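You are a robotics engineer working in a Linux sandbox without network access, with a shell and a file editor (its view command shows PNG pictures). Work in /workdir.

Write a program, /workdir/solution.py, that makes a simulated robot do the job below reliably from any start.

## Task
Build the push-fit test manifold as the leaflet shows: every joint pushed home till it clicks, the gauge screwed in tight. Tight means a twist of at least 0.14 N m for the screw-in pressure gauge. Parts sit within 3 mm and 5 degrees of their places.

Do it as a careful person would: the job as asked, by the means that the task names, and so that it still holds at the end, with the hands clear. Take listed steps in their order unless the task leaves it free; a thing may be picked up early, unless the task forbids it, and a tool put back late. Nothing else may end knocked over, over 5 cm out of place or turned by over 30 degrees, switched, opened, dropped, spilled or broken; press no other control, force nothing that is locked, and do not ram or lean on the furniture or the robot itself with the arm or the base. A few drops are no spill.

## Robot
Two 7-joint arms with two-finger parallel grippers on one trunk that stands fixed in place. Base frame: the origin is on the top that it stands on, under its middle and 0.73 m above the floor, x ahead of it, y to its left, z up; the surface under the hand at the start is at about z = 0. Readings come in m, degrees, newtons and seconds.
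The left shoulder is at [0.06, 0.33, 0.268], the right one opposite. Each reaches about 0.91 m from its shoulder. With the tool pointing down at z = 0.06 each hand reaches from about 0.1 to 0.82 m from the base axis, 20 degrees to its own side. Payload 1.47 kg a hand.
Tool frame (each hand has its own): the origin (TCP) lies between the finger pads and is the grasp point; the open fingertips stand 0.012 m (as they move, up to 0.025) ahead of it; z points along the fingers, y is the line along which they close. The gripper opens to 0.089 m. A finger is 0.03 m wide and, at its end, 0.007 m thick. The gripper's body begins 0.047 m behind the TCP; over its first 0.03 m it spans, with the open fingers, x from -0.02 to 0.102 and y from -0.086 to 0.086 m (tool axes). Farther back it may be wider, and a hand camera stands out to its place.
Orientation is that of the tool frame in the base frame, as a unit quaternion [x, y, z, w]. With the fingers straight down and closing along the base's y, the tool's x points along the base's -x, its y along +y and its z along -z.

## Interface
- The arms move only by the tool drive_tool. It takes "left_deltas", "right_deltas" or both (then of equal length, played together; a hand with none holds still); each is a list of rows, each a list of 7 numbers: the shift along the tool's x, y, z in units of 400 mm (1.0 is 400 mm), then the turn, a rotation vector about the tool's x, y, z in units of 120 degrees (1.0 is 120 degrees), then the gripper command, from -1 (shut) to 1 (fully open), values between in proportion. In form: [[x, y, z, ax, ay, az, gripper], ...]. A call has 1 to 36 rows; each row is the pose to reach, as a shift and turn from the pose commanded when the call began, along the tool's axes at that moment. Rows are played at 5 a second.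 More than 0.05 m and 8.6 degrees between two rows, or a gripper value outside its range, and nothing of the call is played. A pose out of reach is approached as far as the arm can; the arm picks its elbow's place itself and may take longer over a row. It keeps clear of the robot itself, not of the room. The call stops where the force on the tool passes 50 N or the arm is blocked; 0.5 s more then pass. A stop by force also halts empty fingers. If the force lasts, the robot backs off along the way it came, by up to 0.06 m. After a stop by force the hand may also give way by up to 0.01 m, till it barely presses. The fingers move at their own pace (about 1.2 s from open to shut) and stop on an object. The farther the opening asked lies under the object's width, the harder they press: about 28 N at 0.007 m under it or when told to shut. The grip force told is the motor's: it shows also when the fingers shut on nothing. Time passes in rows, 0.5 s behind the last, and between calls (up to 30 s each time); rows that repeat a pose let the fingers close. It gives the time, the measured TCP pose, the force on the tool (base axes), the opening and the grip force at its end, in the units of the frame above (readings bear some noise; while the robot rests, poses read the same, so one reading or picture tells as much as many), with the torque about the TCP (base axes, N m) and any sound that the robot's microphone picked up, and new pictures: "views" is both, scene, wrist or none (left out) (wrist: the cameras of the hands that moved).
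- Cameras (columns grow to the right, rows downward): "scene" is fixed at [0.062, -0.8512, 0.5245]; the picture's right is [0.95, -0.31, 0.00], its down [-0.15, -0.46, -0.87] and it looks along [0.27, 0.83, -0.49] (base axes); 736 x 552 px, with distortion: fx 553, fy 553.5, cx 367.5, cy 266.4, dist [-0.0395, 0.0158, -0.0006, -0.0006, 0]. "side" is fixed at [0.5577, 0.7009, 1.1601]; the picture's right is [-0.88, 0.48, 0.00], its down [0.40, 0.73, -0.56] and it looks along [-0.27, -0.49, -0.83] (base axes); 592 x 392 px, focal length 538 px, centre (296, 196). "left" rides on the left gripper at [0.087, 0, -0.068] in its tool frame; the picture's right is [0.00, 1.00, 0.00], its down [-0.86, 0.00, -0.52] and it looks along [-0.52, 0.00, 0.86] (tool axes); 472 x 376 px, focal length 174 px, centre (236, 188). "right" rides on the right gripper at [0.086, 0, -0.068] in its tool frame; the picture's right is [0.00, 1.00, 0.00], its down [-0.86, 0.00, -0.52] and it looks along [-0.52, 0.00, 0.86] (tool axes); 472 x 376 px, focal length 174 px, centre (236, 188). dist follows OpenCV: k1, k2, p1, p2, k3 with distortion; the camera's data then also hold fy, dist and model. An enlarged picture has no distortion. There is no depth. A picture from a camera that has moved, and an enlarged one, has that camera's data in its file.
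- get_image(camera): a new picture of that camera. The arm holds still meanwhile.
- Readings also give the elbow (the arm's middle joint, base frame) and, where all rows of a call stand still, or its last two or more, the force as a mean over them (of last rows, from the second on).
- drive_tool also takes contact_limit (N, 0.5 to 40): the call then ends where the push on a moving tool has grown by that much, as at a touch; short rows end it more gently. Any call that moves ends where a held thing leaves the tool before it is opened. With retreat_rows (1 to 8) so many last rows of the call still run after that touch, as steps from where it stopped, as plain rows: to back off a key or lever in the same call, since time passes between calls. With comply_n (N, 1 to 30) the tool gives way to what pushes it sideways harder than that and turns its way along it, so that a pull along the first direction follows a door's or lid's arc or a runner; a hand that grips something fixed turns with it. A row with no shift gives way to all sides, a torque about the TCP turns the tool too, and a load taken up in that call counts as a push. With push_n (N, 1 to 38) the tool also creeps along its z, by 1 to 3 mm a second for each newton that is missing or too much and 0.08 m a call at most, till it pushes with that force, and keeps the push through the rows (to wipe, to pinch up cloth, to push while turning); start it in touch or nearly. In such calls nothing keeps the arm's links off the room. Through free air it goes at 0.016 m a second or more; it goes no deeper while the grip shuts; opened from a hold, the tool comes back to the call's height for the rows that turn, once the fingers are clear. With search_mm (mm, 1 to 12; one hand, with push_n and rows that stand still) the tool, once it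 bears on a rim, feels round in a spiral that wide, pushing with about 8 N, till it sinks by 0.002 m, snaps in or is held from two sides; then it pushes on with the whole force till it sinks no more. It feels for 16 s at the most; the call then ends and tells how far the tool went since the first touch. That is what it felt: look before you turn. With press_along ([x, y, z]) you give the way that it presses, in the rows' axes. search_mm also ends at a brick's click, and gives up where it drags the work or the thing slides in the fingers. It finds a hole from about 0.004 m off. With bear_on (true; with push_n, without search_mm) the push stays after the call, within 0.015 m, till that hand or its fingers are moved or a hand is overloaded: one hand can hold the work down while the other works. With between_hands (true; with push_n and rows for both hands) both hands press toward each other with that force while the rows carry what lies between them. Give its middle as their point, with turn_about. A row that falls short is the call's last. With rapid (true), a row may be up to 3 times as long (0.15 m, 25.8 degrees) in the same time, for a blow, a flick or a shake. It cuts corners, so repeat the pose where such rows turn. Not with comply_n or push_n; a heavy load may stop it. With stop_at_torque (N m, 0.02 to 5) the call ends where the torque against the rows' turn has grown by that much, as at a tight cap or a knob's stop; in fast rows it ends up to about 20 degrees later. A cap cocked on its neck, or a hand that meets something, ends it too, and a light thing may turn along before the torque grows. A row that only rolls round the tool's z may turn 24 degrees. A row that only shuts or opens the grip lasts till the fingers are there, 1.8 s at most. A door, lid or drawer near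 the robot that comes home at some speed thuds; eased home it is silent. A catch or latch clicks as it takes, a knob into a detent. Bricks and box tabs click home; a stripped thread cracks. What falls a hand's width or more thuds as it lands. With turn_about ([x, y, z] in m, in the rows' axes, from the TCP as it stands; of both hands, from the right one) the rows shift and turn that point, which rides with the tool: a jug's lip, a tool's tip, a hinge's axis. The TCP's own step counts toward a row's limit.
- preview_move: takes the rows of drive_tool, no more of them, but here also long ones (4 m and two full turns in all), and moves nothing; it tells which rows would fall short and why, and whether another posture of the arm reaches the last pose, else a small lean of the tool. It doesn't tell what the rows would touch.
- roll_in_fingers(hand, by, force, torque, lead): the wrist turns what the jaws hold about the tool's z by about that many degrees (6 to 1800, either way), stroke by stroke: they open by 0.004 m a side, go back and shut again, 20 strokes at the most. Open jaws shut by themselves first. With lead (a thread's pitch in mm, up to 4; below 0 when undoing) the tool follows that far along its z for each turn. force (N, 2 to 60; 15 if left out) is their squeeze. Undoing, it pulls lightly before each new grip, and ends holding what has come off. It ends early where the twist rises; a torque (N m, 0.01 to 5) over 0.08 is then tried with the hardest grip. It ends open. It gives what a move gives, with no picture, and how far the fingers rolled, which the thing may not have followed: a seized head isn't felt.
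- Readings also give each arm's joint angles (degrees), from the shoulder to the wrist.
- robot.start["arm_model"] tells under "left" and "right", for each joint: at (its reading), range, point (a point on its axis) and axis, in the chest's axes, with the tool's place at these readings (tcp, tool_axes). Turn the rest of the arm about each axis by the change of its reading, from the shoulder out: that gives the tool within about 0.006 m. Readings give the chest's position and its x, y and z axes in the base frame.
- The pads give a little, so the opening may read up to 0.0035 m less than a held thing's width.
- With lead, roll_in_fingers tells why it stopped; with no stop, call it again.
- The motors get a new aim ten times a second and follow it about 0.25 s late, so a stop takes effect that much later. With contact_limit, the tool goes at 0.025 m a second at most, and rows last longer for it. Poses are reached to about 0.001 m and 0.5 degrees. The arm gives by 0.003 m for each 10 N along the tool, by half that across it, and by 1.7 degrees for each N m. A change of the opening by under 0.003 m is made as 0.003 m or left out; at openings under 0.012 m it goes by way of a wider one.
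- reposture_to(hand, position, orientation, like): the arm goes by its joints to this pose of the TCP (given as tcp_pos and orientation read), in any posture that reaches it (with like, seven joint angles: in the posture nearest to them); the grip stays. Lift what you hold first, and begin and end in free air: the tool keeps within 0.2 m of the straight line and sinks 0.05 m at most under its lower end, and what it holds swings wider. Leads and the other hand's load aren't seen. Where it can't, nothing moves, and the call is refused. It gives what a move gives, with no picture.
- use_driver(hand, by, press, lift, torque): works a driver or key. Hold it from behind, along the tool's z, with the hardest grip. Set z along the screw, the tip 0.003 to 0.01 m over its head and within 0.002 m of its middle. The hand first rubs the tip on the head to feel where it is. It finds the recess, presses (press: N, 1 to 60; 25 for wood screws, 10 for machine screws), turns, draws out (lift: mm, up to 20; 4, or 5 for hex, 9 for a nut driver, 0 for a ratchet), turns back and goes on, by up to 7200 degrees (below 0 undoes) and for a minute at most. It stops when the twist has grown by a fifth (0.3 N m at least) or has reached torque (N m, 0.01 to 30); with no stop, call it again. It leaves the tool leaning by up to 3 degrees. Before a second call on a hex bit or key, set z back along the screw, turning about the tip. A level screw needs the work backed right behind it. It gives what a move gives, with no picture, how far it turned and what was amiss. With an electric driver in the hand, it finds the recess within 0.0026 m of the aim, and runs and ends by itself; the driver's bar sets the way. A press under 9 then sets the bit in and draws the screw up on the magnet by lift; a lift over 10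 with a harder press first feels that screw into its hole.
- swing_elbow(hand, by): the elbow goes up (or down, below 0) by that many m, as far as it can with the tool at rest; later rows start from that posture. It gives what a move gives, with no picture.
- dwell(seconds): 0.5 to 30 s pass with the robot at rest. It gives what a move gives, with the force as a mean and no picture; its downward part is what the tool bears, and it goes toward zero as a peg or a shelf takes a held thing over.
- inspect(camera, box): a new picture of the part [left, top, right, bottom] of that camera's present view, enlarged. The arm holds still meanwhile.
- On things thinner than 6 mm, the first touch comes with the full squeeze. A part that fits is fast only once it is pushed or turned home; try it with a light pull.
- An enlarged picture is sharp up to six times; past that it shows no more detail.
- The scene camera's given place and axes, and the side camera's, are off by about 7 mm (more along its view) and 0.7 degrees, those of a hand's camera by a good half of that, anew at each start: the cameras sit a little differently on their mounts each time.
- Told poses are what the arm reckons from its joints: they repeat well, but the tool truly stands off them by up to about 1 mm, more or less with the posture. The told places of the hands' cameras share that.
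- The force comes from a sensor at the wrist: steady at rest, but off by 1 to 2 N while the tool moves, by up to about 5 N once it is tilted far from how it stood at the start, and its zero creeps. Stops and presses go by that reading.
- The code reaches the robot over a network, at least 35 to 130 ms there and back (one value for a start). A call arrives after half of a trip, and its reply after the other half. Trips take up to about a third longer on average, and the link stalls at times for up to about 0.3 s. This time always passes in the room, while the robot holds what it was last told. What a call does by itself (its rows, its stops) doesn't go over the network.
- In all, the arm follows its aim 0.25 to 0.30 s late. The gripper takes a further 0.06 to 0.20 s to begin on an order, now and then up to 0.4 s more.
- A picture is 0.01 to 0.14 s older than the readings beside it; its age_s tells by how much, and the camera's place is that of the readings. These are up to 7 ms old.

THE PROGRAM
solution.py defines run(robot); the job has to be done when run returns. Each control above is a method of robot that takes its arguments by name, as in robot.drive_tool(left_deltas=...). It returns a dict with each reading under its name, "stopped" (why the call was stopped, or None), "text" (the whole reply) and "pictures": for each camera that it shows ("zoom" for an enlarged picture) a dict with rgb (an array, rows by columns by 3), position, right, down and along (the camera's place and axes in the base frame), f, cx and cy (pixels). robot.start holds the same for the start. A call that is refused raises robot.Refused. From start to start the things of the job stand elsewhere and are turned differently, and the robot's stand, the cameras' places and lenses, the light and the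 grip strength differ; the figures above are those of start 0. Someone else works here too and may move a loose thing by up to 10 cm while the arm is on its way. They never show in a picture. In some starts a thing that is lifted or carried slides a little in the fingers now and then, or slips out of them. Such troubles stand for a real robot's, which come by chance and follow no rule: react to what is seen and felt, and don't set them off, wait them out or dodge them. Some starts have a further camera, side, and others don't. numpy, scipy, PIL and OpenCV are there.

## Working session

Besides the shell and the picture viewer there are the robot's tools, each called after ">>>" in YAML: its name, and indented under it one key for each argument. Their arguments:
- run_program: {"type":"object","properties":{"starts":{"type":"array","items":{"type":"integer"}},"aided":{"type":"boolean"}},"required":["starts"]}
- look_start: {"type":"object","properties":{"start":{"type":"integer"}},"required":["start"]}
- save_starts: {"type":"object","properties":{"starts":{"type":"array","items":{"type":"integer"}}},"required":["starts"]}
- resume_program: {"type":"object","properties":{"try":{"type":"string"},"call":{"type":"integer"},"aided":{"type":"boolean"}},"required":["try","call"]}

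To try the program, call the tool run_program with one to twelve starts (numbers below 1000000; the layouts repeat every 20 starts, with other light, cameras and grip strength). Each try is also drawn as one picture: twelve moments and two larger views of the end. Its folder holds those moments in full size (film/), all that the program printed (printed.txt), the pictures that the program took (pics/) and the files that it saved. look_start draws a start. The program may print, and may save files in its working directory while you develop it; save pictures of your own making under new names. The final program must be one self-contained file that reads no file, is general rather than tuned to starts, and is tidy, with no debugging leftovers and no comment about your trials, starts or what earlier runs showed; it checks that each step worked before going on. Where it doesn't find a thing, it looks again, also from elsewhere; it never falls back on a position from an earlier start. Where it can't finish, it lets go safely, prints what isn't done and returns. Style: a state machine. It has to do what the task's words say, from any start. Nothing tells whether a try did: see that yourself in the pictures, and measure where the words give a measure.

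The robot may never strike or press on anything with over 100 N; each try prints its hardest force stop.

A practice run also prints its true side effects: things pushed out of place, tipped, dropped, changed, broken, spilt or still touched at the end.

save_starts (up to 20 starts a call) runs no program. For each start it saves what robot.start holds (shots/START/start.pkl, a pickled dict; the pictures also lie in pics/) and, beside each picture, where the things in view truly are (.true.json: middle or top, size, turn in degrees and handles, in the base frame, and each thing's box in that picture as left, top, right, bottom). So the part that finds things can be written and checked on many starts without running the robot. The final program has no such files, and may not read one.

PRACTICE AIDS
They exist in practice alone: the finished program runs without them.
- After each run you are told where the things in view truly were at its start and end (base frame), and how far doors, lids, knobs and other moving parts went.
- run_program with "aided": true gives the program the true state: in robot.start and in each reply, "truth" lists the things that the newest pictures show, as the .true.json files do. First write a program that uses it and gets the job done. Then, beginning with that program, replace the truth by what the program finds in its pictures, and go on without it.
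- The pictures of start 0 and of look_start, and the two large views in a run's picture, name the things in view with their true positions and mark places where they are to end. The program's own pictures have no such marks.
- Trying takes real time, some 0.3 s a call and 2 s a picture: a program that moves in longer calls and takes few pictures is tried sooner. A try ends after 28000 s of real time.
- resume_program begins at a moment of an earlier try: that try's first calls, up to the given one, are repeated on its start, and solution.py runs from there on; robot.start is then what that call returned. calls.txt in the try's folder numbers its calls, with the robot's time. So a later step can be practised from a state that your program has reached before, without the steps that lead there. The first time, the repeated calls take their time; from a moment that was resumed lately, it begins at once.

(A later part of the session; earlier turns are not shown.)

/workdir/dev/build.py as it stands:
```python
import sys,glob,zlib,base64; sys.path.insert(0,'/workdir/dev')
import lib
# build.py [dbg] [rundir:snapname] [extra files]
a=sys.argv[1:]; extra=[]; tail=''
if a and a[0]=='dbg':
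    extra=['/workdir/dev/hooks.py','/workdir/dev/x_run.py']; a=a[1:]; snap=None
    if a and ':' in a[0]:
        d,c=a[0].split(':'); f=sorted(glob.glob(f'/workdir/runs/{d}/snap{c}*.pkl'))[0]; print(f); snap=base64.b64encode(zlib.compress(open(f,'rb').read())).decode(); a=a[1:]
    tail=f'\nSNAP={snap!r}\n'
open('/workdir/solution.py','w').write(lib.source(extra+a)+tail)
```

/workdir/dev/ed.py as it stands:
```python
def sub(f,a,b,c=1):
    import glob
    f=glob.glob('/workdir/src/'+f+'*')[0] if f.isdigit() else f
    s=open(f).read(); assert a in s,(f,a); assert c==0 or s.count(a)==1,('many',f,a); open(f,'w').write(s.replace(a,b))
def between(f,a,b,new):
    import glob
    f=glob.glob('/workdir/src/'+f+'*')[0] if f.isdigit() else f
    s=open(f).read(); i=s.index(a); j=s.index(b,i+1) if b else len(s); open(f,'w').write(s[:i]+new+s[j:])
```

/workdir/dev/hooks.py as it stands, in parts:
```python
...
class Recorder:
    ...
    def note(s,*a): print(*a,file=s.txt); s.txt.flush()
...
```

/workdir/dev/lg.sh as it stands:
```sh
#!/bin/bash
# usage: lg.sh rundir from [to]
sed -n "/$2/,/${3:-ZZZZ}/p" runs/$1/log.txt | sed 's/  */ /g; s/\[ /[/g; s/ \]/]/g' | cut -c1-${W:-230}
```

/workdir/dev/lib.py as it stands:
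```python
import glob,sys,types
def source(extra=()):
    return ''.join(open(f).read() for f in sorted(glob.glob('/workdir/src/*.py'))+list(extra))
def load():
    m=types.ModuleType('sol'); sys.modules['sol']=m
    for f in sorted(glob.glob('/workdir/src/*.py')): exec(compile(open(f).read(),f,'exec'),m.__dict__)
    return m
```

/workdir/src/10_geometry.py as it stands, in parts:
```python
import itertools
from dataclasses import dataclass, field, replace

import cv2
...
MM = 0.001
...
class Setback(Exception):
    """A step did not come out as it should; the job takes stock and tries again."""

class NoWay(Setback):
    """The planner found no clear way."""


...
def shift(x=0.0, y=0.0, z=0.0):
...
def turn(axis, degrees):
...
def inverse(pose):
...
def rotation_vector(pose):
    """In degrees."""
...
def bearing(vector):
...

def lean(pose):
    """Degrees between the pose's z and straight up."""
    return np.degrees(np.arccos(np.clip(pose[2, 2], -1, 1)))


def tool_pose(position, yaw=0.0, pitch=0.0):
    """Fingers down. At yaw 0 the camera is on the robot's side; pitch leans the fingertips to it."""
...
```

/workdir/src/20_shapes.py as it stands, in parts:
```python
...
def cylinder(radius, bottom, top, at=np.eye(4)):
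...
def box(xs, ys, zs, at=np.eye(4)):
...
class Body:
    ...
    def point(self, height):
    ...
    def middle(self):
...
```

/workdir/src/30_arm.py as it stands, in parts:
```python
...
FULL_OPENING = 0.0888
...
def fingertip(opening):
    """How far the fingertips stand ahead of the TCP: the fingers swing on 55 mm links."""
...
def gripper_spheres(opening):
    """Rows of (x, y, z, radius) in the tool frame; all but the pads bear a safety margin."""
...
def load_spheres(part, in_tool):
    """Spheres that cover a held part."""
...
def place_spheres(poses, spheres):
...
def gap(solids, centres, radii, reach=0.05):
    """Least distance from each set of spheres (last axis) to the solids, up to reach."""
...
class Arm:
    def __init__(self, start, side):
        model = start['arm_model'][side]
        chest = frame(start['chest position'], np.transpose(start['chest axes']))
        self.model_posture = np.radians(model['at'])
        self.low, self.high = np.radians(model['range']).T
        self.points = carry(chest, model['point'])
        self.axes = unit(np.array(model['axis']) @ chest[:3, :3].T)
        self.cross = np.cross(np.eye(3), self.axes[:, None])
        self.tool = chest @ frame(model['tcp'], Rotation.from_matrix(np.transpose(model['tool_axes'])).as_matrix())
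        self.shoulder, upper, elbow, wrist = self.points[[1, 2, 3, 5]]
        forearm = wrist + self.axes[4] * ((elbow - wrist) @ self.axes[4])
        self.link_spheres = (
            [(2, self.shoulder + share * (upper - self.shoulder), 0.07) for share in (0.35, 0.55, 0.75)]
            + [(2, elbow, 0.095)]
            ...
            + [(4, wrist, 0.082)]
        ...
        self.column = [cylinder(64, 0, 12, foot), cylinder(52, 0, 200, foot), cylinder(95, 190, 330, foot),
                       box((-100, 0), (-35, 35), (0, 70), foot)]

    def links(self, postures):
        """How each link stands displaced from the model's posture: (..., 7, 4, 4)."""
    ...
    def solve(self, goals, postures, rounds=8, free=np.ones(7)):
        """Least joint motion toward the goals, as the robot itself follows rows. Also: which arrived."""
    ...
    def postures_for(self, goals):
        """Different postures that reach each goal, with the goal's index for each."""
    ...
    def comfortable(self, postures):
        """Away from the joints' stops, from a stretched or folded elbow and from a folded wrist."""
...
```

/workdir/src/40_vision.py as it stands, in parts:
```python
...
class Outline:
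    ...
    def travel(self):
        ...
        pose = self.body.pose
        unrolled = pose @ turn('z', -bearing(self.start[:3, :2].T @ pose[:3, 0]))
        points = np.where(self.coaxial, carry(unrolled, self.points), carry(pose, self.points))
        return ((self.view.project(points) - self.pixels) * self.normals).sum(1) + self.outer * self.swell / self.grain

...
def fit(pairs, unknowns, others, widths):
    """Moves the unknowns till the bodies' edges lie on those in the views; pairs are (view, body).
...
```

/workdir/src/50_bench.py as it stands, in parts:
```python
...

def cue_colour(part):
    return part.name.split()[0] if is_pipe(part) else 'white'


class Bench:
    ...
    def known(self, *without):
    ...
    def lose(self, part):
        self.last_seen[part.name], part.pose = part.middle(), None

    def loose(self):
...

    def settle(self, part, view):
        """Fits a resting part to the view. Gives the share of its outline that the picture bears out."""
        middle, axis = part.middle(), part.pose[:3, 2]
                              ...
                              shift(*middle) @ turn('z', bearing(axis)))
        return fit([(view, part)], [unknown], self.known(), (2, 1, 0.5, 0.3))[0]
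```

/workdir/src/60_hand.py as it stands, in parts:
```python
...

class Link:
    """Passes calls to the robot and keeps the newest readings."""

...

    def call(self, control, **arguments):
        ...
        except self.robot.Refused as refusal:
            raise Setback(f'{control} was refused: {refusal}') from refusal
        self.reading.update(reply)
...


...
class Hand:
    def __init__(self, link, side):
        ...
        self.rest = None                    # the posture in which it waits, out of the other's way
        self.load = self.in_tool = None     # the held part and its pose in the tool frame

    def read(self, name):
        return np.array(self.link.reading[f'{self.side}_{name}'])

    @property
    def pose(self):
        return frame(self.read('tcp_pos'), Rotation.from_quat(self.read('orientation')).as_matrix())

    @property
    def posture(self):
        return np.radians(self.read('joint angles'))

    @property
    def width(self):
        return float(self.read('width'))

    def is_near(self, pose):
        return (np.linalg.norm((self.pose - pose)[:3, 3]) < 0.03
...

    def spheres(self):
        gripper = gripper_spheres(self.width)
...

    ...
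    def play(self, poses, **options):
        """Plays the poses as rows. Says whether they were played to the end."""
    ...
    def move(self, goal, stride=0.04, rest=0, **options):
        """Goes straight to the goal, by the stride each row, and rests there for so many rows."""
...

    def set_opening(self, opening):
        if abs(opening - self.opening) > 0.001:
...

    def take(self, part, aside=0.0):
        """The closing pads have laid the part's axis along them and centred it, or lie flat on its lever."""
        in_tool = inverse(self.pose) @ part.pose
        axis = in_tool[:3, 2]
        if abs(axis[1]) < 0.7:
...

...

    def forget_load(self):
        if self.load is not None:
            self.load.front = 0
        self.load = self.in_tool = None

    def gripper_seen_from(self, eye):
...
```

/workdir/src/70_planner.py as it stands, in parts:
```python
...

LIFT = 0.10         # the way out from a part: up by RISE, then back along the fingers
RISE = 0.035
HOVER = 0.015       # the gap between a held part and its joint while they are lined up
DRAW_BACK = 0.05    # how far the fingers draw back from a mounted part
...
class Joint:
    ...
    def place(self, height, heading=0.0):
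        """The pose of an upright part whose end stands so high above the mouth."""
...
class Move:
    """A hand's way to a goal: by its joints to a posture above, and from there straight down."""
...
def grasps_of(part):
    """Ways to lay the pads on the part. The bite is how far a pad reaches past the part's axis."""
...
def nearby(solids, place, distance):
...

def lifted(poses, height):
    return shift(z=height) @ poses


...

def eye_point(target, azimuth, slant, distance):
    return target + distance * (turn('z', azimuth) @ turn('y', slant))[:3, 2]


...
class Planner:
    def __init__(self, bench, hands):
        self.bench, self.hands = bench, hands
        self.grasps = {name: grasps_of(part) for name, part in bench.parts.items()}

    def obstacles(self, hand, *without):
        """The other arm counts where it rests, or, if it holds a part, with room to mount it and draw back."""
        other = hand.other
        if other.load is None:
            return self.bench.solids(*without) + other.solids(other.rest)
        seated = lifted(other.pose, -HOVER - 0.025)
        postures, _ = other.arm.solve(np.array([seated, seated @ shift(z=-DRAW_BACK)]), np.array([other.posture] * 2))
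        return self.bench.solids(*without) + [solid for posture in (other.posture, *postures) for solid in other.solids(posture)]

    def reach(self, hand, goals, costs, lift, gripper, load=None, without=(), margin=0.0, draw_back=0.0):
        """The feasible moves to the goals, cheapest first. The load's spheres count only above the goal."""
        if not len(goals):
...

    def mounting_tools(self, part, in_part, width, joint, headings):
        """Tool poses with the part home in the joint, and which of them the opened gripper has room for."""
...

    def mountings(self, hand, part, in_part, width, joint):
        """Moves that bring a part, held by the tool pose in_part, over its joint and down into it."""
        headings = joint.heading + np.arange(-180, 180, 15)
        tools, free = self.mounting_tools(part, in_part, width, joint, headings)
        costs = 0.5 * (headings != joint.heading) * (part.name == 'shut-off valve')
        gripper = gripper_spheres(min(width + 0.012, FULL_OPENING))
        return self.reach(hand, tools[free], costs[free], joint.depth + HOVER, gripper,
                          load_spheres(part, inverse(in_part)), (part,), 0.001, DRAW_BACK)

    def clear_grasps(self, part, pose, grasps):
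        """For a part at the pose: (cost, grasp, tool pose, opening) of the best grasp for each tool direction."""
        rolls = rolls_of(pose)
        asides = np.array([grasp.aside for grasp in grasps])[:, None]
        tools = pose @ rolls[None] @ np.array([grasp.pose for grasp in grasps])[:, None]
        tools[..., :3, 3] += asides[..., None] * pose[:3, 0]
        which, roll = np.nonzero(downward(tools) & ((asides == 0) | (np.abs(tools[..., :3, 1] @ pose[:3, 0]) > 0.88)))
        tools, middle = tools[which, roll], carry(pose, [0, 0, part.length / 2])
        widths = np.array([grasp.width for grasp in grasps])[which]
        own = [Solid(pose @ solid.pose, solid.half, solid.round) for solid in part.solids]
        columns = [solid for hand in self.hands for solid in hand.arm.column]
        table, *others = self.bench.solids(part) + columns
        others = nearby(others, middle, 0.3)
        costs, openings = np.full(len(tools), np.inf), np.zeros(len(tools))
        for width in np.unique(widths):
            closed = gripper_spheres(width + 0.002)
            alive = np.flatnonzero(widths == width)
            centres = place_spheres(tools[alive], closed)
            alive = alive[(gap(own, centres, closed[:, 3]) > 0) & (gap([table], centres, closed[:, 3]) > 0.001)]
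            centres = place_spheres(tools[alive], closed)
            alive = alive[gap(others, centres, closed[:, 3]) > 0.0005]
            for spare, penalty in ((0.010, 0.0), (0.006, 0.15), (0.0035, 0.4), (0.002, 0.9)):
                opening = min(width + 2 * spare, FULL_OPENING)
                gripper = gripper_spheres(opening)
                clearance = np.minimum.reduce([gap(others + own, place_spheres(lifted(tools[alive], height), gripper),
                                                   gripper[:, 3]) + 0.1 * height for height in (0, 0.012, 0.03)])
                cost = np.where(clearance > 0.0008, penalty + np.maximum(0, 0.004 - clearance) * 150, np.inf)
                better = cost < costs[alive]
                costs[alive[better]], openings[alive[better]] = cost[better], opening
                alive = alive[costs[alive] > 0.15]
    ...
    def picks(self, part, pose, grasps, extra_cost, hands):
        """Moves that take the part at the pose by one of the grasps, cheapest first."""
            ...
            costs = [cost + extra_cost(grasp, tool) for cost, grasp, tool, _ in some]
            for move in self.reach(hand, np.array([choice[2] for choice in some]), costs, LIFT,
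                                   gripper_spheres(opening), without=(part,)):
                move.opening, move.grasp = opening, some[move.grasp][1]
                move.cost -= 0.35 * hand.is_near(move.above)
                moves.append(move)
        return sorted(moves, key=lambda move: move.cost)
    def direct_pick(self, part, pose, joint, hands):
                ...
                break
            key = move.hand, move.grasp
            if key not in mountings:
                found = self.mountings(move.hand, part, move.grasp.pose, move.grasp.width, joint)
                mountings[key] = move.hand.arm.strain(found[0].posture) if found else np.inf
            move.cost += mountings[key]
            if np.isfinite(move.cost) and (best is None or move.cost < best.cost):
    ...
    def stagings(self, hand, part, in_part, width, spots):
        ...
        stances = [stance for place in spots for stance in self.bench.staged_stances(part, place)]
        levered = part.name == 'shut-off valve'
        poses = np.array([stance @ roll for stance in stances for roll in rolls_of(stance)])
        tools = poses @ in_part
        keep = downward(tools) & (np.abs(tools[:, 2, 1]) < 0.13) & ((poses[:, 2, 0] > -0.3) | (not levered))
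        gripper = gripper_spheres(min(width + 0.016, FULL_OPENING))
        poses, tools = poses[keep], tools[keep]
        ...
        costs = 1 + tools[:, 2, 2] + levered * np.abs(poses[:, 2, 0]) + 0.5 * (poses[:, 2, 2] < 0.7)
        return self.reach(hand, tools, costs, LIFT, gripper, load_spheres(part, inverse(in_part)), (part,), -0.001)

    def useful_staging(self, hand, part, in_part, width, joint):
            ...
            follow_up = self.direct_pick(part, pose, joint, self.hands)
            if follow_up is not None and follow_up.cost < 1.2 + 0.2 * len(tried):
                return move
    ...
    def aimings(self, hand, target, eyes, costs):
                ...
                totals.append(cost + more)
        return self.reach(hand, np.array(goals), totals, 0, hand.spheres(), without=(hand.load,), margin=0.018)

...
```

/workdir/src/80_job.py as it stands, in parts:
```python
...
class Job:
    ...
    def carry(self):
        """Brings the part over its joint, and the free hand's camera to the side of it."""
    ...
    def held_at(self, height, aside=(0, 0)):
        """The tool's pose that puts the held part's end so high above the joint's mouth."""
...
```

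>>> resume_program:
  try: "017_start62"
  call: 265

```text
start 62: the program ran to its end; ended at 498 s after 7 calls; force stops 0; side effects: none; picture: runs/019_start62/film.png
truly, at the start (base frame, m): red-taped copper pipe middle [0.345, 0.335, 0.07], turned -90.0 degrees; blue-taped copper pipe middle [0.345, 0.275, 0.043], turned -90.0 degrees; green-taped copper pipe middle [0.265, 0.335, 0.055], turned -90.0 degrees; push-fit gauge fitting middle [0.353, -0.096, 0.013], turned 163.0 degrees; screw-in pressure gauge middle [0.369, -0.359, 0.027], turned 166.0 degrees; push-fit relief valve middle [0.425, -0.417, 0.012], turned 54.0 degrees; push-fit shut-off valve middle [0.376, 0.026, 0.011], turned -177.0 degrees; yellow-taped copper pipe middle [0.183, 0.168, 0.008], turned 142.0 degrees; push-fit stop end middle [0.174, -0.248, 0.016], turned -56.0 degrees; leaflet middle [0.57, 0.015, 0.133], turned -89.0 degrees
truly, at the end (base frame, m): red-taped copper pipe middle [0.265, 0.0, 0.117], turned -31.0 degrees; blue-taped copper pipe middle [0.265, 0.095, 0.09], turned -45.0 degrees; green-taped copper pipe middle [0.265, -0.095, 0.102], turned -34.0 degrees; push-fit gauge fitting middle [0.265, 0.0, 0.183], turned 63.0 degrees; screw-in pressure gauge middle [0.265, 0.0, 0.215], turned -105.0 degrees; push-fit relief valve middle [0.418, -0.426, 0.012], turned 47.0 degrees; push-fit shut-off valve middle [0.263, 0.09, 0.144], turned -28.0 degrees; yellow-taped copper pipe middle [0.183, 0.168, 0.008], turned 142.0 degrees; push-fit stop end middle [0.174, -0.248, 0.016], turned -56.0 degrees; leaflet middle [0.57, 0.015, 0.133], turned -89.0 degrees
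clock 498.3 cpu 1
```

```bash
cd /workdir && W=200 dev/lg.sh 019_start62 '2' | grep -v end-mouth
```

```text
266 drive r 2 t 487.6 [278.3 87.7 117.1] F [0.1 -0.4 2.1] T [-0.09 -0.06 0.04] w 0.0257 28.1 
267 drive r 7 t 489.7 [279. 89. 117.4] F [0.1 -3. 2.1] T [-0.07 -0.09 -0.04] w 0.0257 27.8 
heading -131.3686506529816
268 drive r 7 t 491.8 [279.4 90.1 117.4] F [0.4 -3.2 1.8] T [-0.09 -0.13 -0.02] w 0.0251 27.9 
heading -126.50362904531579
269 drive r 7 t 493.9 [279.6 91.3 117.5] F [0.4 -3.2 2.4] T [-0.03 -0.13 -0.03] w 0.0251 28.2 
heading -121.53233028737392
270 drive r 7 t 496.0 [279.8 92.8 117.5] F [0.4 -3.2 2.9] T [-0.05 -0.1 -0.01] w 0.0251 27.7 
heading -116.5325543721197
271 drive r 1 t 497.2 [279.9 93.8 117.3] F [0.5 -0.1 1.4] T [-0.02 -0.1 0.] w 0.04 0.0 
272 drive r 2 t 498.3 [315.3 87.7 152.5] F [0.2 -0.4 1.2] T [0.01 -0.12 -0.03] w 0.04 0.1 
```

```bash
cd /workdir && python - <<'EOF'
import pickle
f=open('runs/019_start62/log.pkl','rb'); e=pickle.load(f); print(e[2]['text'][:900])
EOF
ls runs/019_start62 runs/017_start62 | grep -v -E 'snap|fit' | tr '\n' ' '; sed -n 205,232p runs/019_start62/calls.txt | tr '\n' ';'; echo; sed -n 205,232p runs/017_start62/calls.txt | tr '\n' ';'
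```

```text
clock: 486.1
left_tcp_pos: [0.2883, 0.3197, 0.2323]
left_orientation: [0.632, 0.57, -0.391, 0.351]
left_contact_force: [-0.2, 0.6, 0.1]
left_wrist_torque: [-0.04, -0.01, 0.05]
left_width: 0.0384
left_finger_force: 0.0
left_joint angles: [-39.3, -16.4, -2.0, 146.9, 37.9, 101.9, 32.3]
left_elbow: [0.034, 0.311, 0.564]
right_tcp_pos: [0.2784, 0.0878, 0.1172]
right_orientation: [0.894, -0.23, -0.373, -0.091]
right_contact_force: [-3.3, -6.3, 17.8]
right_wrist_torque: [-0.02, 0.17, 0.14]
right_width: 0.0257
right_finger_force: 27.7
right_joint angles: [43.3, 19.6, 1.0, 117.3, 46.4, 68.2, 45.4]
right_elbow: [0.1669, -0.2281, 0.5261]
right joints allow a turn about the tool's z of: [130.0, -290.0]
chest position: [0.0001, -0.0001, 0.2679]
chest axes: [[1.0, 0.0, 0.0002], [0.0, 1.0, 0.0001], [-0.0002, -0.0001, 1.0]]
runs/017_start62: calls.txt film film.png log.pkl log.txt pics poses.pkl printed.txt solution.py  runs/019_start62: calls.txt film film.png log.pkl log.txt poses.pkl printed.txt solution.py 205 396.0 s reposture_to;206 396.9 s drive_tool;207 397.0 s inspect;208 399.6 s drive_tool;209 399.7 s inspect;210 401.7 s drive_tool;211 404.4 s drive_tool;212 406.1 s drive_tool;213 407.9 s drive_tool;214 409.4 s drive_tool;215 409.5 s inspect;216 412.5 s reposture_to;217 415.0 s reposture_to;218 415.9 s drive_tool;219 416.0 s inspect;220 419.7 s reposture_to;221 420.6 s drive_tool;222 420.7 s inspect;223 420.8 s inspect;224 422.6 s drive_tool;225 422.7 s inspect;226 422.9 s inspect;227 424.6 s drive_tool;228 427.1 s drive_tool;229 428.5 s drive_tool;230 430.0 s drive_tool;231 431.0 s drive_tool;232 432.9 s drive_tool;
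205 396.0 s reposture_to;206 396.9 s drive_tool;207 397.0 s inspect;208 399.6 s drive_tool;209 399.7 s inspect;210 401.7 s drive_tool;211 404.4 s drive_tool;212 406.1 s drive_tool;213 407.8 s drive_tool;214 409.2 s drive_tool;215 409.3 s inspect;216 412.6 s reposture_to;217 415.2 s reposture_to;218 416.1 s drive_tool;219 416.2 s inspect;220 419.8 s reposture_to;221 420.7 s drive_tool;222 420.8 s inspect;223 421.0 s inspect;224 422.8 s drive_tool;225 422.9 s inspect;226 423.0 s inspect;227 424.8 s drive_tool;228 428.1 s drive_tool;229 429.6 s drive_tool;230 431.0 s drive_tool;231 431.9 s drive_tool;232 433.2 s drive_tool;
```

```bash
cd /workdir && W=200 dev/lg.sh 017_start62 '== approach relief' '== align relief' | grep -v '^ in_tool' | cut -c1-190; W=200 dev/lg.sh 017_start62 '== push relief' '== next' | cut -c1-150
```

```text
== approach relief valve call 201
202 drive r 1 t 385.2 [264.7 -0.9 282.3] F [0.2 0.1 0.7] T [-0.01 0.02 0.] w 0.0468 0.1 
203 repos l 0 t 388.1 [219. 519.6 430.3] F [0.6 0.3 0.5] T [-0.04 0.07 0.01] w 0.0384 0.0 [-44 -30 1 110 -7 112 150] 
204 repos r 0 t 391.6 [556.2 -268.7 339.9] F [0.1 0.2 0.8] T [-0.06 0.03 0.] w 0.0468 0.1 [-35 -7 31 110 27 67 39] 
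205 repos r 0 t 396.0 [449.7 -439.8 109.1] F [0.3 0.3 1.] T [-0.11 -0.06 0.06] w 0.0468 0.0 [-64 47 51 95 -11 97 -144] 
206 drive r 1 t 396.9 [449.8 -439.7 109.2] F [0.4 0.3 1.] T [-0.11 -0.05 0.06] w 0.0468 0.0 
 fit 45 relief valve support 0.69 moved [0.1 0. -1.5] [-1.3 -1.3 0.] at [400.2 -394.2 13.6] lean 91.1
 fit 46 relief valve support 0.69 moved [-0.2 0. -1.4] [-1.2 -1.3 0.] at [400.2 -394.2 13.7] lean 91.2
== grip relief valve call 207 pitch -45 [-17. 0. 19.] cost 0.80 right
208 drive r 5 t 399.6 [414.3 -406.6 64.7] F [0.5 -0.2 1.3] T [-0.08 -0.06 0.02] w 0.0468 0.0 
 fit 47 relief valve support 0.73 moved [0.2 -0.4 -1.4] [0.2 0.2 -0.1] at [399.9 -394.1 12.2] lean 91.3
 fit 48 relief valve support 0.73 moved [0.4 -0.5 -1.4] [0.1 0.2 -0.1] at [399.9 -394.1 12.2] lean 91.3
210 drive r 1 t 401.7 [414.5 -406.9 56.1] F [0.4 0. 1.3] T [-0.11 -0.07 0.04] w 0.0468 0.0 
211 drive r 10 {'contact_limit': 6} t 404.4 [414.5 -406.7 28.3] F [0.6 -0.1 1.1] T [-0.08 -0.04 0.04] w 0.0468 0.1 
212 drive r 1 t 406.1 [414.5 -406.6 28.5] F [0.6 -0.2 1.3] T [-0.11 -0.04 0.05] w 0.0248 27.6 
213 drive r 5 t 407.8 [414.5 -407.5 63.2] F [0.3 -0.1 0.4] T [-0.07 -0.05 0.02] w 0.0248 28.6 
214 drive r 4 t 409.2 [449.7 -438.2 107.8] F [0.5 0.1 0.4] T [-0.09 -0.04 0.04] w 0.0248 27.6 
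 fit 49 relief valve support 0.60 moved [0.1 0.3 0.2] [0.1 0.4 -0.] at [435.4 -425.2 91.7] lean 91.8
== carry relief valve call 215
216 repos r 0 t 412.6 [458.1 -431.7 294.4] F [0.5 -0.2 -0.3] T [0.03 0.02 -0.02] w 0.0248 28.0 [-28 10 22 94 -13 104 -60] 
217 repos r 0 t 415.2 [280.3 -95. 185.6] F [0.4 -0.2 0.9] T [0.01 -0.14 -0.01] w 0.0248 28.2 [28 6 3 121 21 94 24] 
218 drive r 1 t 416.1 [280.9 -95.4 185.9] F [0.5 -0.1 0.9] T [0.01 -0.14 -0.01] w 0.0248 27.9 
 fit 50 relief valve support 0.55 moved [-0.2 0.6 -0.4] [-0.1 -0.6 0.2] at [264. -94.9 166.7] lean 0.6
220 repos l 0 t 419.8 [185.5 147.7 399.8] F [0.1 0.7 0.3] T [-0.06 0.02 -0.02] w 0.0384 0.1 [27 -80 0 151 27 81 138] 
221 drive l 1 t 420.7 [185.5 147.6 399.9] F [0.1 0.6 0.4] T [-0.04 0.03 -0.02] w 0.0384 0.1 
== align relief valve call 221
== push relief valve call 228
229 drive r 4 {'contact_limit': 20} t 429.6 [281.4 -97.7 157.1] F [-0.8 0.1 7.4] T [-0.02 -0.04 0.01] w 0.0248 27.6 
 end-mouth [-0.4 0.6 -14.3] aimed [0. 0. -16.] lean 0.4
230 drive r 4 t 431.0 [281.4 -97.5 151.3] F [-1.5 -0.9 10.7] T [-0.01 0.09 0.03] w 0.0248 27.8 ['heard: snap']
 end-mouth [-0.4 0.7 -20.1] aimed [0. 0. -23.] lean 0.4
== release relief valve call 230
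231 drive r 1 t 431.9 [281.3 -97.5 151.3] F [0.2 0. 2.2] T [-0.02 -0.09 0.01] w 0.0248 27.2 
 end-mouth [-0.5 0.7 -20.1] aimed [-0.4 0.7 -20.1] lean 0.4
232 drive r 1 t 433.2 [281.3 -97.5 151.2] F [0.5 -0.1 1.5] T [-0.03 -0.13 0.] w 0.0384 0.2 
233 drive r 4 t 434.7 [319.5 -103.3 182.8] F [0.5 0. 1.4] T [-0.04 -0.13 0.01] w 0.0384 0.1 
== next_step relief valve call 233
```

```bash
cd /workdir && cat > dev/x_turn.py <<'EOF'

def experiment(job,rec):
    h=job.hand; clicks=job.link.clicks
    base=h.read('contact_force')*0+[0.5,0.1,0.8]
    aside=np.zeros(2)
    h.move(job.held_at(-0.016, aside), stride=0.002, contact_limit=20)
    for depth in np.arange(0.021,0.042,0.002):
        aside=aside+0.15*MM*(h.read('contact_force')-base)[:2]
        h.move(job.held_at(-depth,aside),stride=.002)
        if job.link.clicks>clicks or h.read('contact_force')[2]>34: break
    h.move(h.pose,stride=.005)
    c=shift(*job.part.pose[:3,3])
    for k in range(5):
        poses=[c@turn('z',-a)@inverse(c)@h.aim for a in np.arange(1,4,1.0)]
        h.play(poses+poses[-1:]*2)
        r=(h.pose-c)[:3,3]
        tq=(h.read('wrist_torque')+np.cross(r,h.read('contact_force')))[2]
        rec.note('heading',bearing(job.part.pose[:3,0]),'torque',tq)
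        if abs(tq)>.7: break
    h.set_opening(0.04)
    h.move(h.aim@shift(z=-.05))
EOF
python dev/build.py dbg 017_start62:261 dev/x_turn.py
```

```text
/workdir/runs/017_start62/snap261_push.pkl
```

>>> resume_program:
  try: "017_start62"
  call: 261

```text
start 62: the program ran to its end; ended at 500 s after 13 calls; force stops 0; side effects: push adapter is still touched; picture: runs/020_start62/film.png
truly, at the start (base frame, m): red-taped copper pipe middle [0.345, 0.335, 0.07], turned -90.0 degrees; blue-taped copper pipe middle [0.345, 0.275, 0.043], turned -90.0 degrees; green-taped copper pipe middle [0.265, 0.335, 0.055], turned -90.0 degrees; push-fit gauge fitting middle [0.353, -0.096, 0.013], turned 163.0 degrees; screw-in pressure gauge middle [0.369, -0.359, 0.027], turned 166.0 degrees; push-fit relief valve middle [0.425, -0.417, 0.012], turned 54.0 degrees; push-fit shut-off valve middle [0.376, 0.026, 0.011], turned -177.0 degrees; yellow-taped copper pipe middle [0.183, 0.168, 0.008], turned 142.0 degrees; push-fit stop end middle [0.174, -0.248, 0.016], turned -56.0 degrees; leaflet middle [0.57, 0.015, 0.133], turned -89.0 degrees
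truly, at the end (base frame, m): red-taped copper pipe middle [0.265, 0.0, 0.118], turned -32.0 degrees; blue-taped copper pipe middle [0.265, 0.095, 0.09], turned -45.0 degrees; green-taped copper pipe middle [0.265, -0.095, 0.102], turned -34.0 degrees; push-fit gauge fitting middle [0.073, -0.01, 0.047], turned -77.0 degrees; screw-in pressure gauge middle [0.101, -0.005, 0.032], turned 98.0 degrees; push-fit relief valve middle [0.266, -0.095, 0.173], turned -167.0 degrees; push-fit shut-off valve middle [0.261, 0.092, 0.144], turned -63.0 degrees; yellow-taped copper pipe middle [0.183, 0.168, 0.008], turned 142.0 degrees; push-fit stop end middle [0.174, -0.248, 0.016], turned -56.0 degrees; leaflet middle [0.57, 0.015, 0.133], turned -89.0 degrees
clock 500.3 cpu 1
```

```bash
cd /workdir && W=200 dev/lg.sh 020_start62 '2' 
```

```text
262 drive r 4 {'contact_limit': 20} t 483.9 [278.3 87.5 124.5] F [-0.9 -2.5 7.2] T [-0.06 0.03 0.06] w 0.0257 27.4 
 end-mouth [-0.2 0.6 -13.4] aimed [0. 0. -16.] lean 0.1
263 drive r 3 t 485.2 [278.5 87.6 123.1] F [-2.3 -2.9 14.] T [-0.04 0.13 0.09] w 0.0257 28.4 
 end-mouth [-0. 0.7 -14.8] aimed [-0.2 -0.4 -21.] lean 0.5
264 drive r 2 t 486.3 [278.5 87.5 122.3] F [-2.1 -3.8 17.7] T [-0.03 0.14 0.1] w 0.0251 28.0 
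 end-mouth [-0.1 0.6 -15.5] aimed [-0.6 -0.8 -23.] lean 0.6
265 drive r 2 t 487.4 [278.5 87.4 122.] F [-2.2 -2.3 19.3] T [0. 0.16 0.09] w 0.0251 27.4 
 end-mouth [-0.1 0.6 -15.8] aimed [-1. -1.4 -25.] lean 0.7
266 drive r 2 t 488.5 [278.5 87.4 117.8] F [-0.9 -0.4 15.] T [0.02 0.08 0.01] w 0.0251 27.5 ['heard: snap']
 end-mouth [-0.1 0.5 -20.] aimed [-1.4 -1.8 -27.] lean 0.6
267 drive r 2 t 489.6 [278.4 87.3 117.8] F [0.4 -0.3 2.] T [-0.1 -0.09 0.01] w 0.0251 27.8 
 end-mouth [-0.1 0.4 -20.1] aimed [-0.1 0.5 -20.] lean 0.5
268 drive r 5 t 491.2 [277.8 86.8 117.6] F [0.3 -0.5 1.6] T [-0.06 -0.08 0.1] w 0.0251 27.9 
 end-mouth [-0.3 0.6 -20.3] aimed [-0. 0.5 -20.] lean 0.5
heading -139.56020717829145 torque 0.09553280624851908
269 drive r 5 t 492.9 [277.4 86.1 117.8] F [0.2 -0.8 1.7] T [-0.07 -0.05 0.11] w 0.0251 27.7 
 end-mouth [-0.2 0.7 -20.1] aimed [-0. 0.5 -20.] lean 0.4
heading -142.77824967246025 torque 0.10087140913156191
270 drive r 5 t 494.6 [276.9 85.2 117.6] F [-0.1 -0.8 1.3] T [-0.09 -0.07 0.09] w 0.0251 27.7 
 end-mouth [-0.2 0.6 -20.2] aimed [-0. 0.5 -20.] lean 0.7
heading -145.78543354621922 torque 0.0783559653464884
271 drive r 5 t 496.3 [276.4 84.9 117.7] F [-0.2 -0.5 1.3] T [-0.12 -0.07 0.1] w 0.0251 27.7 
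 end-mouth [-0. 1. -20.1] aimed [-0. 0.5 -20.] lean 0.8
heading -149.01345511197425 torque 0.09149373327339656
272 drive r 5 t 498.0 [275.9 84.2 117.7] F [0.1 -0.4 1.4] T [-0.1 -0.06 0.09] w 0.0251 27.8 
 end-mouth [0.1 0.9 -20.2] aimed [-0. 0.5 -20.] lean 0.6
heading -151.97906305386425 torque 0.08622570456578095
273 drive r 1 t 499.2 [276.1 86.8 116.3] F [3.3 8. -4.2] T [-0.06 0.04 0.19] w 0.0391 0.0 
 end-mouth [0.2 3.5 -21.5] aimed [-0. 0.5 -20.] lean 0.8
274 drive r 2 t 500.3 [300.8 59.6 152.8] F [0.1 -0.1 1.2] T [-0.09 -0.09 0.01] w 0.04 0.0 ['heard: pop, pop, thud']
 end-mouth [25. -23.7 14.9] aimed [25.6 -24. 15.3] lean 0.6
```

```bash
cd /workdir && cp -r src /tmp/src_before_rewrite && python - <<'EOF'
import sys; sys.path.insert(0,'dev')
from ed import *
# ---- geometry
sub('10','''def lean(pose):''','''def rolled_like(pose, other):
    """The pose, rolled about its own z to come as close as it can to the other."""
    return pose @ turn('z', -bearing(other[:3, :2].T @ pose[:3, 0]))


def lean(pose):''')
sub('40','''        unrolled = pose @ turn('z', -bearing(self.start[:3, :2].T @ pose[:3, 0]))
        points = np.where(self.coaxial, carry(unrolled, self.points), carry(pose, self.points))''','''        points = np.where(self.coaxial, carry(rolled_like(pose, self.start), self.points), carry(pose, self.points))''')
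sub('10','import itertools\n','import itertools\nfrom contextlib import suppress\n')
sub('10','''class NoWay(Setback):
    """The planner found no clear way."""
''','''class NoWay(Setback):
    """The planner found no clear way, or the robot refused the one that it found."""
''')
# ---- arm
sub('30','''                       box((-100, 0), (-35, 35), (0, 70), foot)]
''','''                       box((-100, 0), (-35, 35), (0, 70), foot)]
        self.berth = [cylinder(67, 0, 200, foot), cylinder(124, 165, 355, foot)]     # what the other arm must leave free
''')
# ---- bench
sub('50','''def cue_colour(part):''','''def has_lever(part):
    return part.name == 'shut-off valve'


def cue_colour(part):''')
sub('50','''        levered = part.name == 'shut-off valve'
        standing =''','''        levered = has_lever(part)
        standing =''')
sub('50','''        self.last_seen[part.name], part.pose = part.middle(), None
''','''        self.last_seen[part.name], part.pose = part.middle() * (1, 1, 0), None
''')
sub('50','''    def settle(self, part, view):
        """Fits a resting part to the view. Gives the share of its outline that the picture bears out."""''','''    def settle(self, part, *views):
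        """Fits a resting part to the views. Gives the share of its outline that the first bears out."""''')
sub('50','''        return fit([(view, part)], [unknown], self.known(), (2, 1, 0.5, 0.3))[0]''','''        return fit([(view, part) for view in views], [unknown], self.known(), (2, 1, 0.5, 0.3))[0]''')
# ---- hand
sub('60','''            raise Setback(f'{control} was refused: {refusal}') from refusal''','''            raise NoWay(f'{control} was refused: {refusal}') from refusal''')
sub('60','''        self.load = self.in_tool = None     # the held part and its pose in the tool frame
''','''        self.load = self.in_tool = None     # the held part and its pose in the tool frame
        self.span = 0.0                     # the held part's width between the pads
        self.entered = None                 # the move that it is in the middle of
''')
between('60','    def is_near(self, pose):','    def spheres(self):','''    @property
    def force(self):
        return self.read('contact_force')

    def is_near(self, move):
        return (np.linalg.norm((self.pose - move.above)[:3, 3]) < 0.03 and np.abs(self.posture - move.posture).max() < 0.6
                and np.linalg.norm(rotation_vector(inverse(self.pose) @ move.above)) < 22)

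    def holds(self):
        return self.load is not None and self.width > self.span - 0.007

''')
sub('60','''    def set_opening(self, opening):''','''    def back_out(self):
        """Leaves the move that it is in: straight up, then back along the fingers."""
        move, self.entered = self.entered, None
        rise = min(move.above[2, 3], move.goal[2, 3] + RISE) - self.pose[2, 3]
        return (rise < 0.002 or self.move(lifted(self.aim, rise), stride=0.007)) and self.move(move.above, stride=0.02)

    def set_opening(self, opening):''')
sub('60','''    def take(self, part, aside=0.0):
        """The closing pads have laid the part's axis along them and centred it, or lie flat on its lever."""
        in_tool = inverse(self.pose) @ part.pose
''','''    def take(self, part, grasp):
        """Shuts the fingers. The pads lay the part's axis along them and centre it, or lie flat on its lever."""
        self.set_opening(0)
        if abs(self.width + 0.001 - grasp.width) > 0.0045:
            raise Setback(f'the fingers closed to {self.width / MM:.0f} mm on the {part.name}')
        in_tool, aside, self.span = inverse(self.pose) @ part.pose, grasp.aside, grasp.width
''')
sub('60','''    def forget_load(self):
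        if self.load is not None:
            self.load.front = 0
        self.load = self.in_tool = None
''','''    def let_go(self, opening):
        if self.load is not None:
            self.load.front = 0
        self.load = self.in_tool = None
        self.set_opening(opening)
''')
sub('60','''class Link:
''','''RISE = 0.035        # the way out from a part leads up by this much, then back along the fingers


def lifted(poses, height):
    return shift(z=height) @ poses


def way_out(poses, distance):
    return lifted(poses, min(distance, RISE)) @ shift(z=-max(distance - RISE, 0))


class Link:
''')
# ---- planner
between('70','def lifted(poses','def eye_point','')
sub('70','''LIFT = 0.10         # the way out from a part: up by RISE, then back along the fingers
RISE = 0.035
''','''LIFT = 0.10         # how long the way out from a part is
''')
sub('70','''        self.grasps = {name: grasps_of(part) for name, part in bench.parts.items()}
''','''        self.grasps = {name: grasps_of(part) for name, part in bench.parts.items()}
        self.barred = []    # moves that turned out to have no clear way
''')
between('70','        other = hand.other\n','    def reach(','''        other = hand.other
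        solids = self.bench.solids(*without) + other.arm.berth
        if other.load is None:
            return solids + other.solids(other.rest)
        seated = lifted(other.pose, -HOVER - 0.025)
        postures, _ = other.arm.solve(np.array([seated, seated @ shift(z=-DRAW_BACK)]), np.array([other.posture] * 2))
        return solids + [solid for posture in (other.posture, *postures) for solid in other.solids(posture)]

''')
between('70','    def reach(','    def mounting_tools','''    def reach(self, hand, goals, costs, lift, opening, load=None, without=(), margin=0.0, draw_back=0.0):
        """The feasible moves to the goals, cheapest first. The load's spheres count only above the goal."""
        if not len(goals):
            return []
        arm, solids, gripper = hand.arm, self.obstacles(hand, *without), gripper_spheres(opening)
        postures, index = arm.postures_for(goals)
        stations = [(goals, gripper)] + [(goals @ shift(z=-draw_back), gripper)] * (draw_back > 0)
        loaded = gripper if load is None else np.vstack([gripper, load])
        stations += [(way_out(goals, height), loaded) for height in (RISE, (RISE + lift) / 2, lift) if RISE <= height <= lift]
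        stations += [(way_out(goals, lift), loaded)] * (0 < lift < RISE)
        strain, room = np.zeros(len(index)), np.ones(len(index))
        for poses, spheres in stations:
            if not len(index):
                return []
            before, (postures, arrived) = postures, arm.solve(poses[index], postures, 4)
            clearance = arm.clearance(postures, solids, spheres)
            keep = arrived & arm.comfortable(postures) & (clearance > margin) & (np.abs(postures - before).max(1) < 0.45)
            strain, room = np.maximum(strain, arm.strain(postures))[keep], np.minimum(room, clearance)[keep]
            postures, index, clearance = postures[keep], index[keep], clearance[keep]
        total = np.asarray(costs)[index] + strain + 15 * np.maximum(0, 0.02 - clearance)
        total += 0.06 * np.abs(postures - hand.posture).max(1) + 30 * np.maximum(0, 0.008 - room) * (load is not None)
        barred = [move.posture for move in self.barred if move.hand is hand]
        return [Move(hand, goals[index[k]], way_out(goals[index[k]], lift), postures[k], total[k], opening, grasp=index[k])
                for k in np.argsort(total) if all(np.abs(postures[k] - posture).max() > 0.5 for posture in barred)]

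''')
between('70','    def mounting_tools','    def clear_grasps','''    def mountings(self, hand, part, in_part, width, joint):
        """Moves that bring a part, held by the tool pose in_part, over its joint and down into it."""
        opening, turns = min(width + 0.012, FULL_OPENING), np.arange(-180, 180, 15)
        tools = np.array([joint.place(-joint.depth, joint.heading + angle) @ in_part for angle in turns])
        solids, free = nearby(self.bench.solids(part), joint.mouth, 0.35), np.ones(len(tools), bool)
        for gripper in (gripper_spheres(width), gripper_spheres(opening)):
            free &= gap(solids, place_spheres(tools, gripper), gripper[:, 3]) > 0.002
        costs = has_lever(part) * (0.5 * (turns != 0) + np.abs(turns) / 200)
        return self.reach(hand, tools[free], costs[free], joint.depth + HOVER, opening,
                          load_spheres(part, inverse(in_part)), (part,), 0.001, DRAW_BACK)

    def pressings(self, part):
        """Moves that bring shut fingers down on the top of a part that stands in its joint."""
        goals = np.array([tool_pose(part.point(part.length + fingertip(0)), yaw) for yaw in range(0, 360, 15)])
        moves = [move for hand in self.hands
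                 for move in self.reach(hand, goals, np.zeros(len(goals)), 0.06, 0.0, without=(part,), margin=0.004)]
        return sorted(moves, key=lambda move: move.cost)

    def turning_picks(self, part, angle):
        """Moves that take a mounted part and leave room to turn it about its axis by the angle."""
        grasps = [grasp for grasp in self.grasps[part.name] if grasp.pitch is not None and not grasp.aside
                  and abs(grasp.pitch) <= (45 if has_lever(part) else 0)]
        moves = []
        for move in self.picks(part, part.pose, grasps, lambda grasp, _: abs(grasp.pitch) / 100, self.hands)[:150]:
            arm, in_part, postures = move.hand.arm, inverse(part.pose) @ move.goal, move.posture[None]
            arc = [part.pose @ turn('z', step) @ in_part for step in np.linspace(0, angle, 2 + int(abs(angle) / 8))]
            solids, gripper = self.obstacles(move.hand, part), gripper_spheres(move.opening)
            for pose in [way_out(move.goal, RISE)] + arc + [way_out(arc[-1], height) for height in (RISE, LIFT)]:
                postures, arrived = arm.solve(pose[None], postures, 5)
                if not (arrived[0] and arm.comfortable(postures)[0] and arm.clearance(postures, solids, gripper)[0] > 0.004):
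                    break
            else:
                moves.append(move)
            if len(moves) == 3:
                break
        return moves

''')
sub('70','''            for move in self.reach(hand, np.array([choice[2] for choice in some]), costs, LIFT,
                                   gripper_spheres(opening), without=(part,)):
                move.opening, move.grasp = opening, some[move.grasp][1]
                move.cost -= 0.35 * hand.is_near(move.above)
''','''            for move in self.reach(hand, np.array([choice[2] for choice in some]), costs, LIFT, opening, without=(part,)):
                move.grasp = some[move.grasp][1]
                move.cost -= 0.35 * hand.is_near(move)
''')
between('70','            key = move.hand, move.grasp\n','            move.cost += mountings[key]','''            in_part = inverse(pose) @ move.goal if has_lever(part) else move.grasp.pose
            key = move.hand, in_part.round(3).tobytes()
            if key not in mountings:
                found = self.mountings(move.hand, part, in_part, move.grasp.width, joint)
                mountings[key] = found[0].cost if found else np.inf
''')
sub('70',"follow_up.cost < 1.2 + 0.2 * len(tried)","follow_up.cost < 1.4 + 0.2 * len(tried)")
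sub('70','''        levered = part.name == 'shut-off valve'
        poses = np.array([stance''','''        levered, opening = has_lever(part), min(width + 0.016, FULL_OPENING)
        poses = np.array([stance''')
sub('70',"gripper = gripper_spheres(min(width + 0.016, FULL_OPENING))","gripper = gripper_spheres(opening)")
sub('70',"return self.reach(hand, tools, costs, LIFT, gripper, load_spheres","return self.reach(hand, tools, costs, LIFT, opening, load_spheres")
sub('70',"return self.reach(hand, np.array(goals), totals, 0, hand.spheres(), without=(hand.load,), margin=0.018)","return self.reach(hand, np.array(goals), totals, 0, hand.width, margin=0.018)")
EOF
grep -n "levered = \|shut-off valve'" src/70_planner.py src/50_bench.py
```

```text
src/70_planner.py:17:    heading: float      # of the dots' side, which the shut-off valve's lever must face
src/50_bench.py:7:SEARCH_ORDER = ('red pipe', 'green pipe', 'blue pipe', 'gauge', 'shut-off valve', 'relief valve', 'yellow pipe',
src/50_bench.py:17:    return part.name == 'shut-off valve'
src/50_bench.py:102:        levered = has_lever(part)
```

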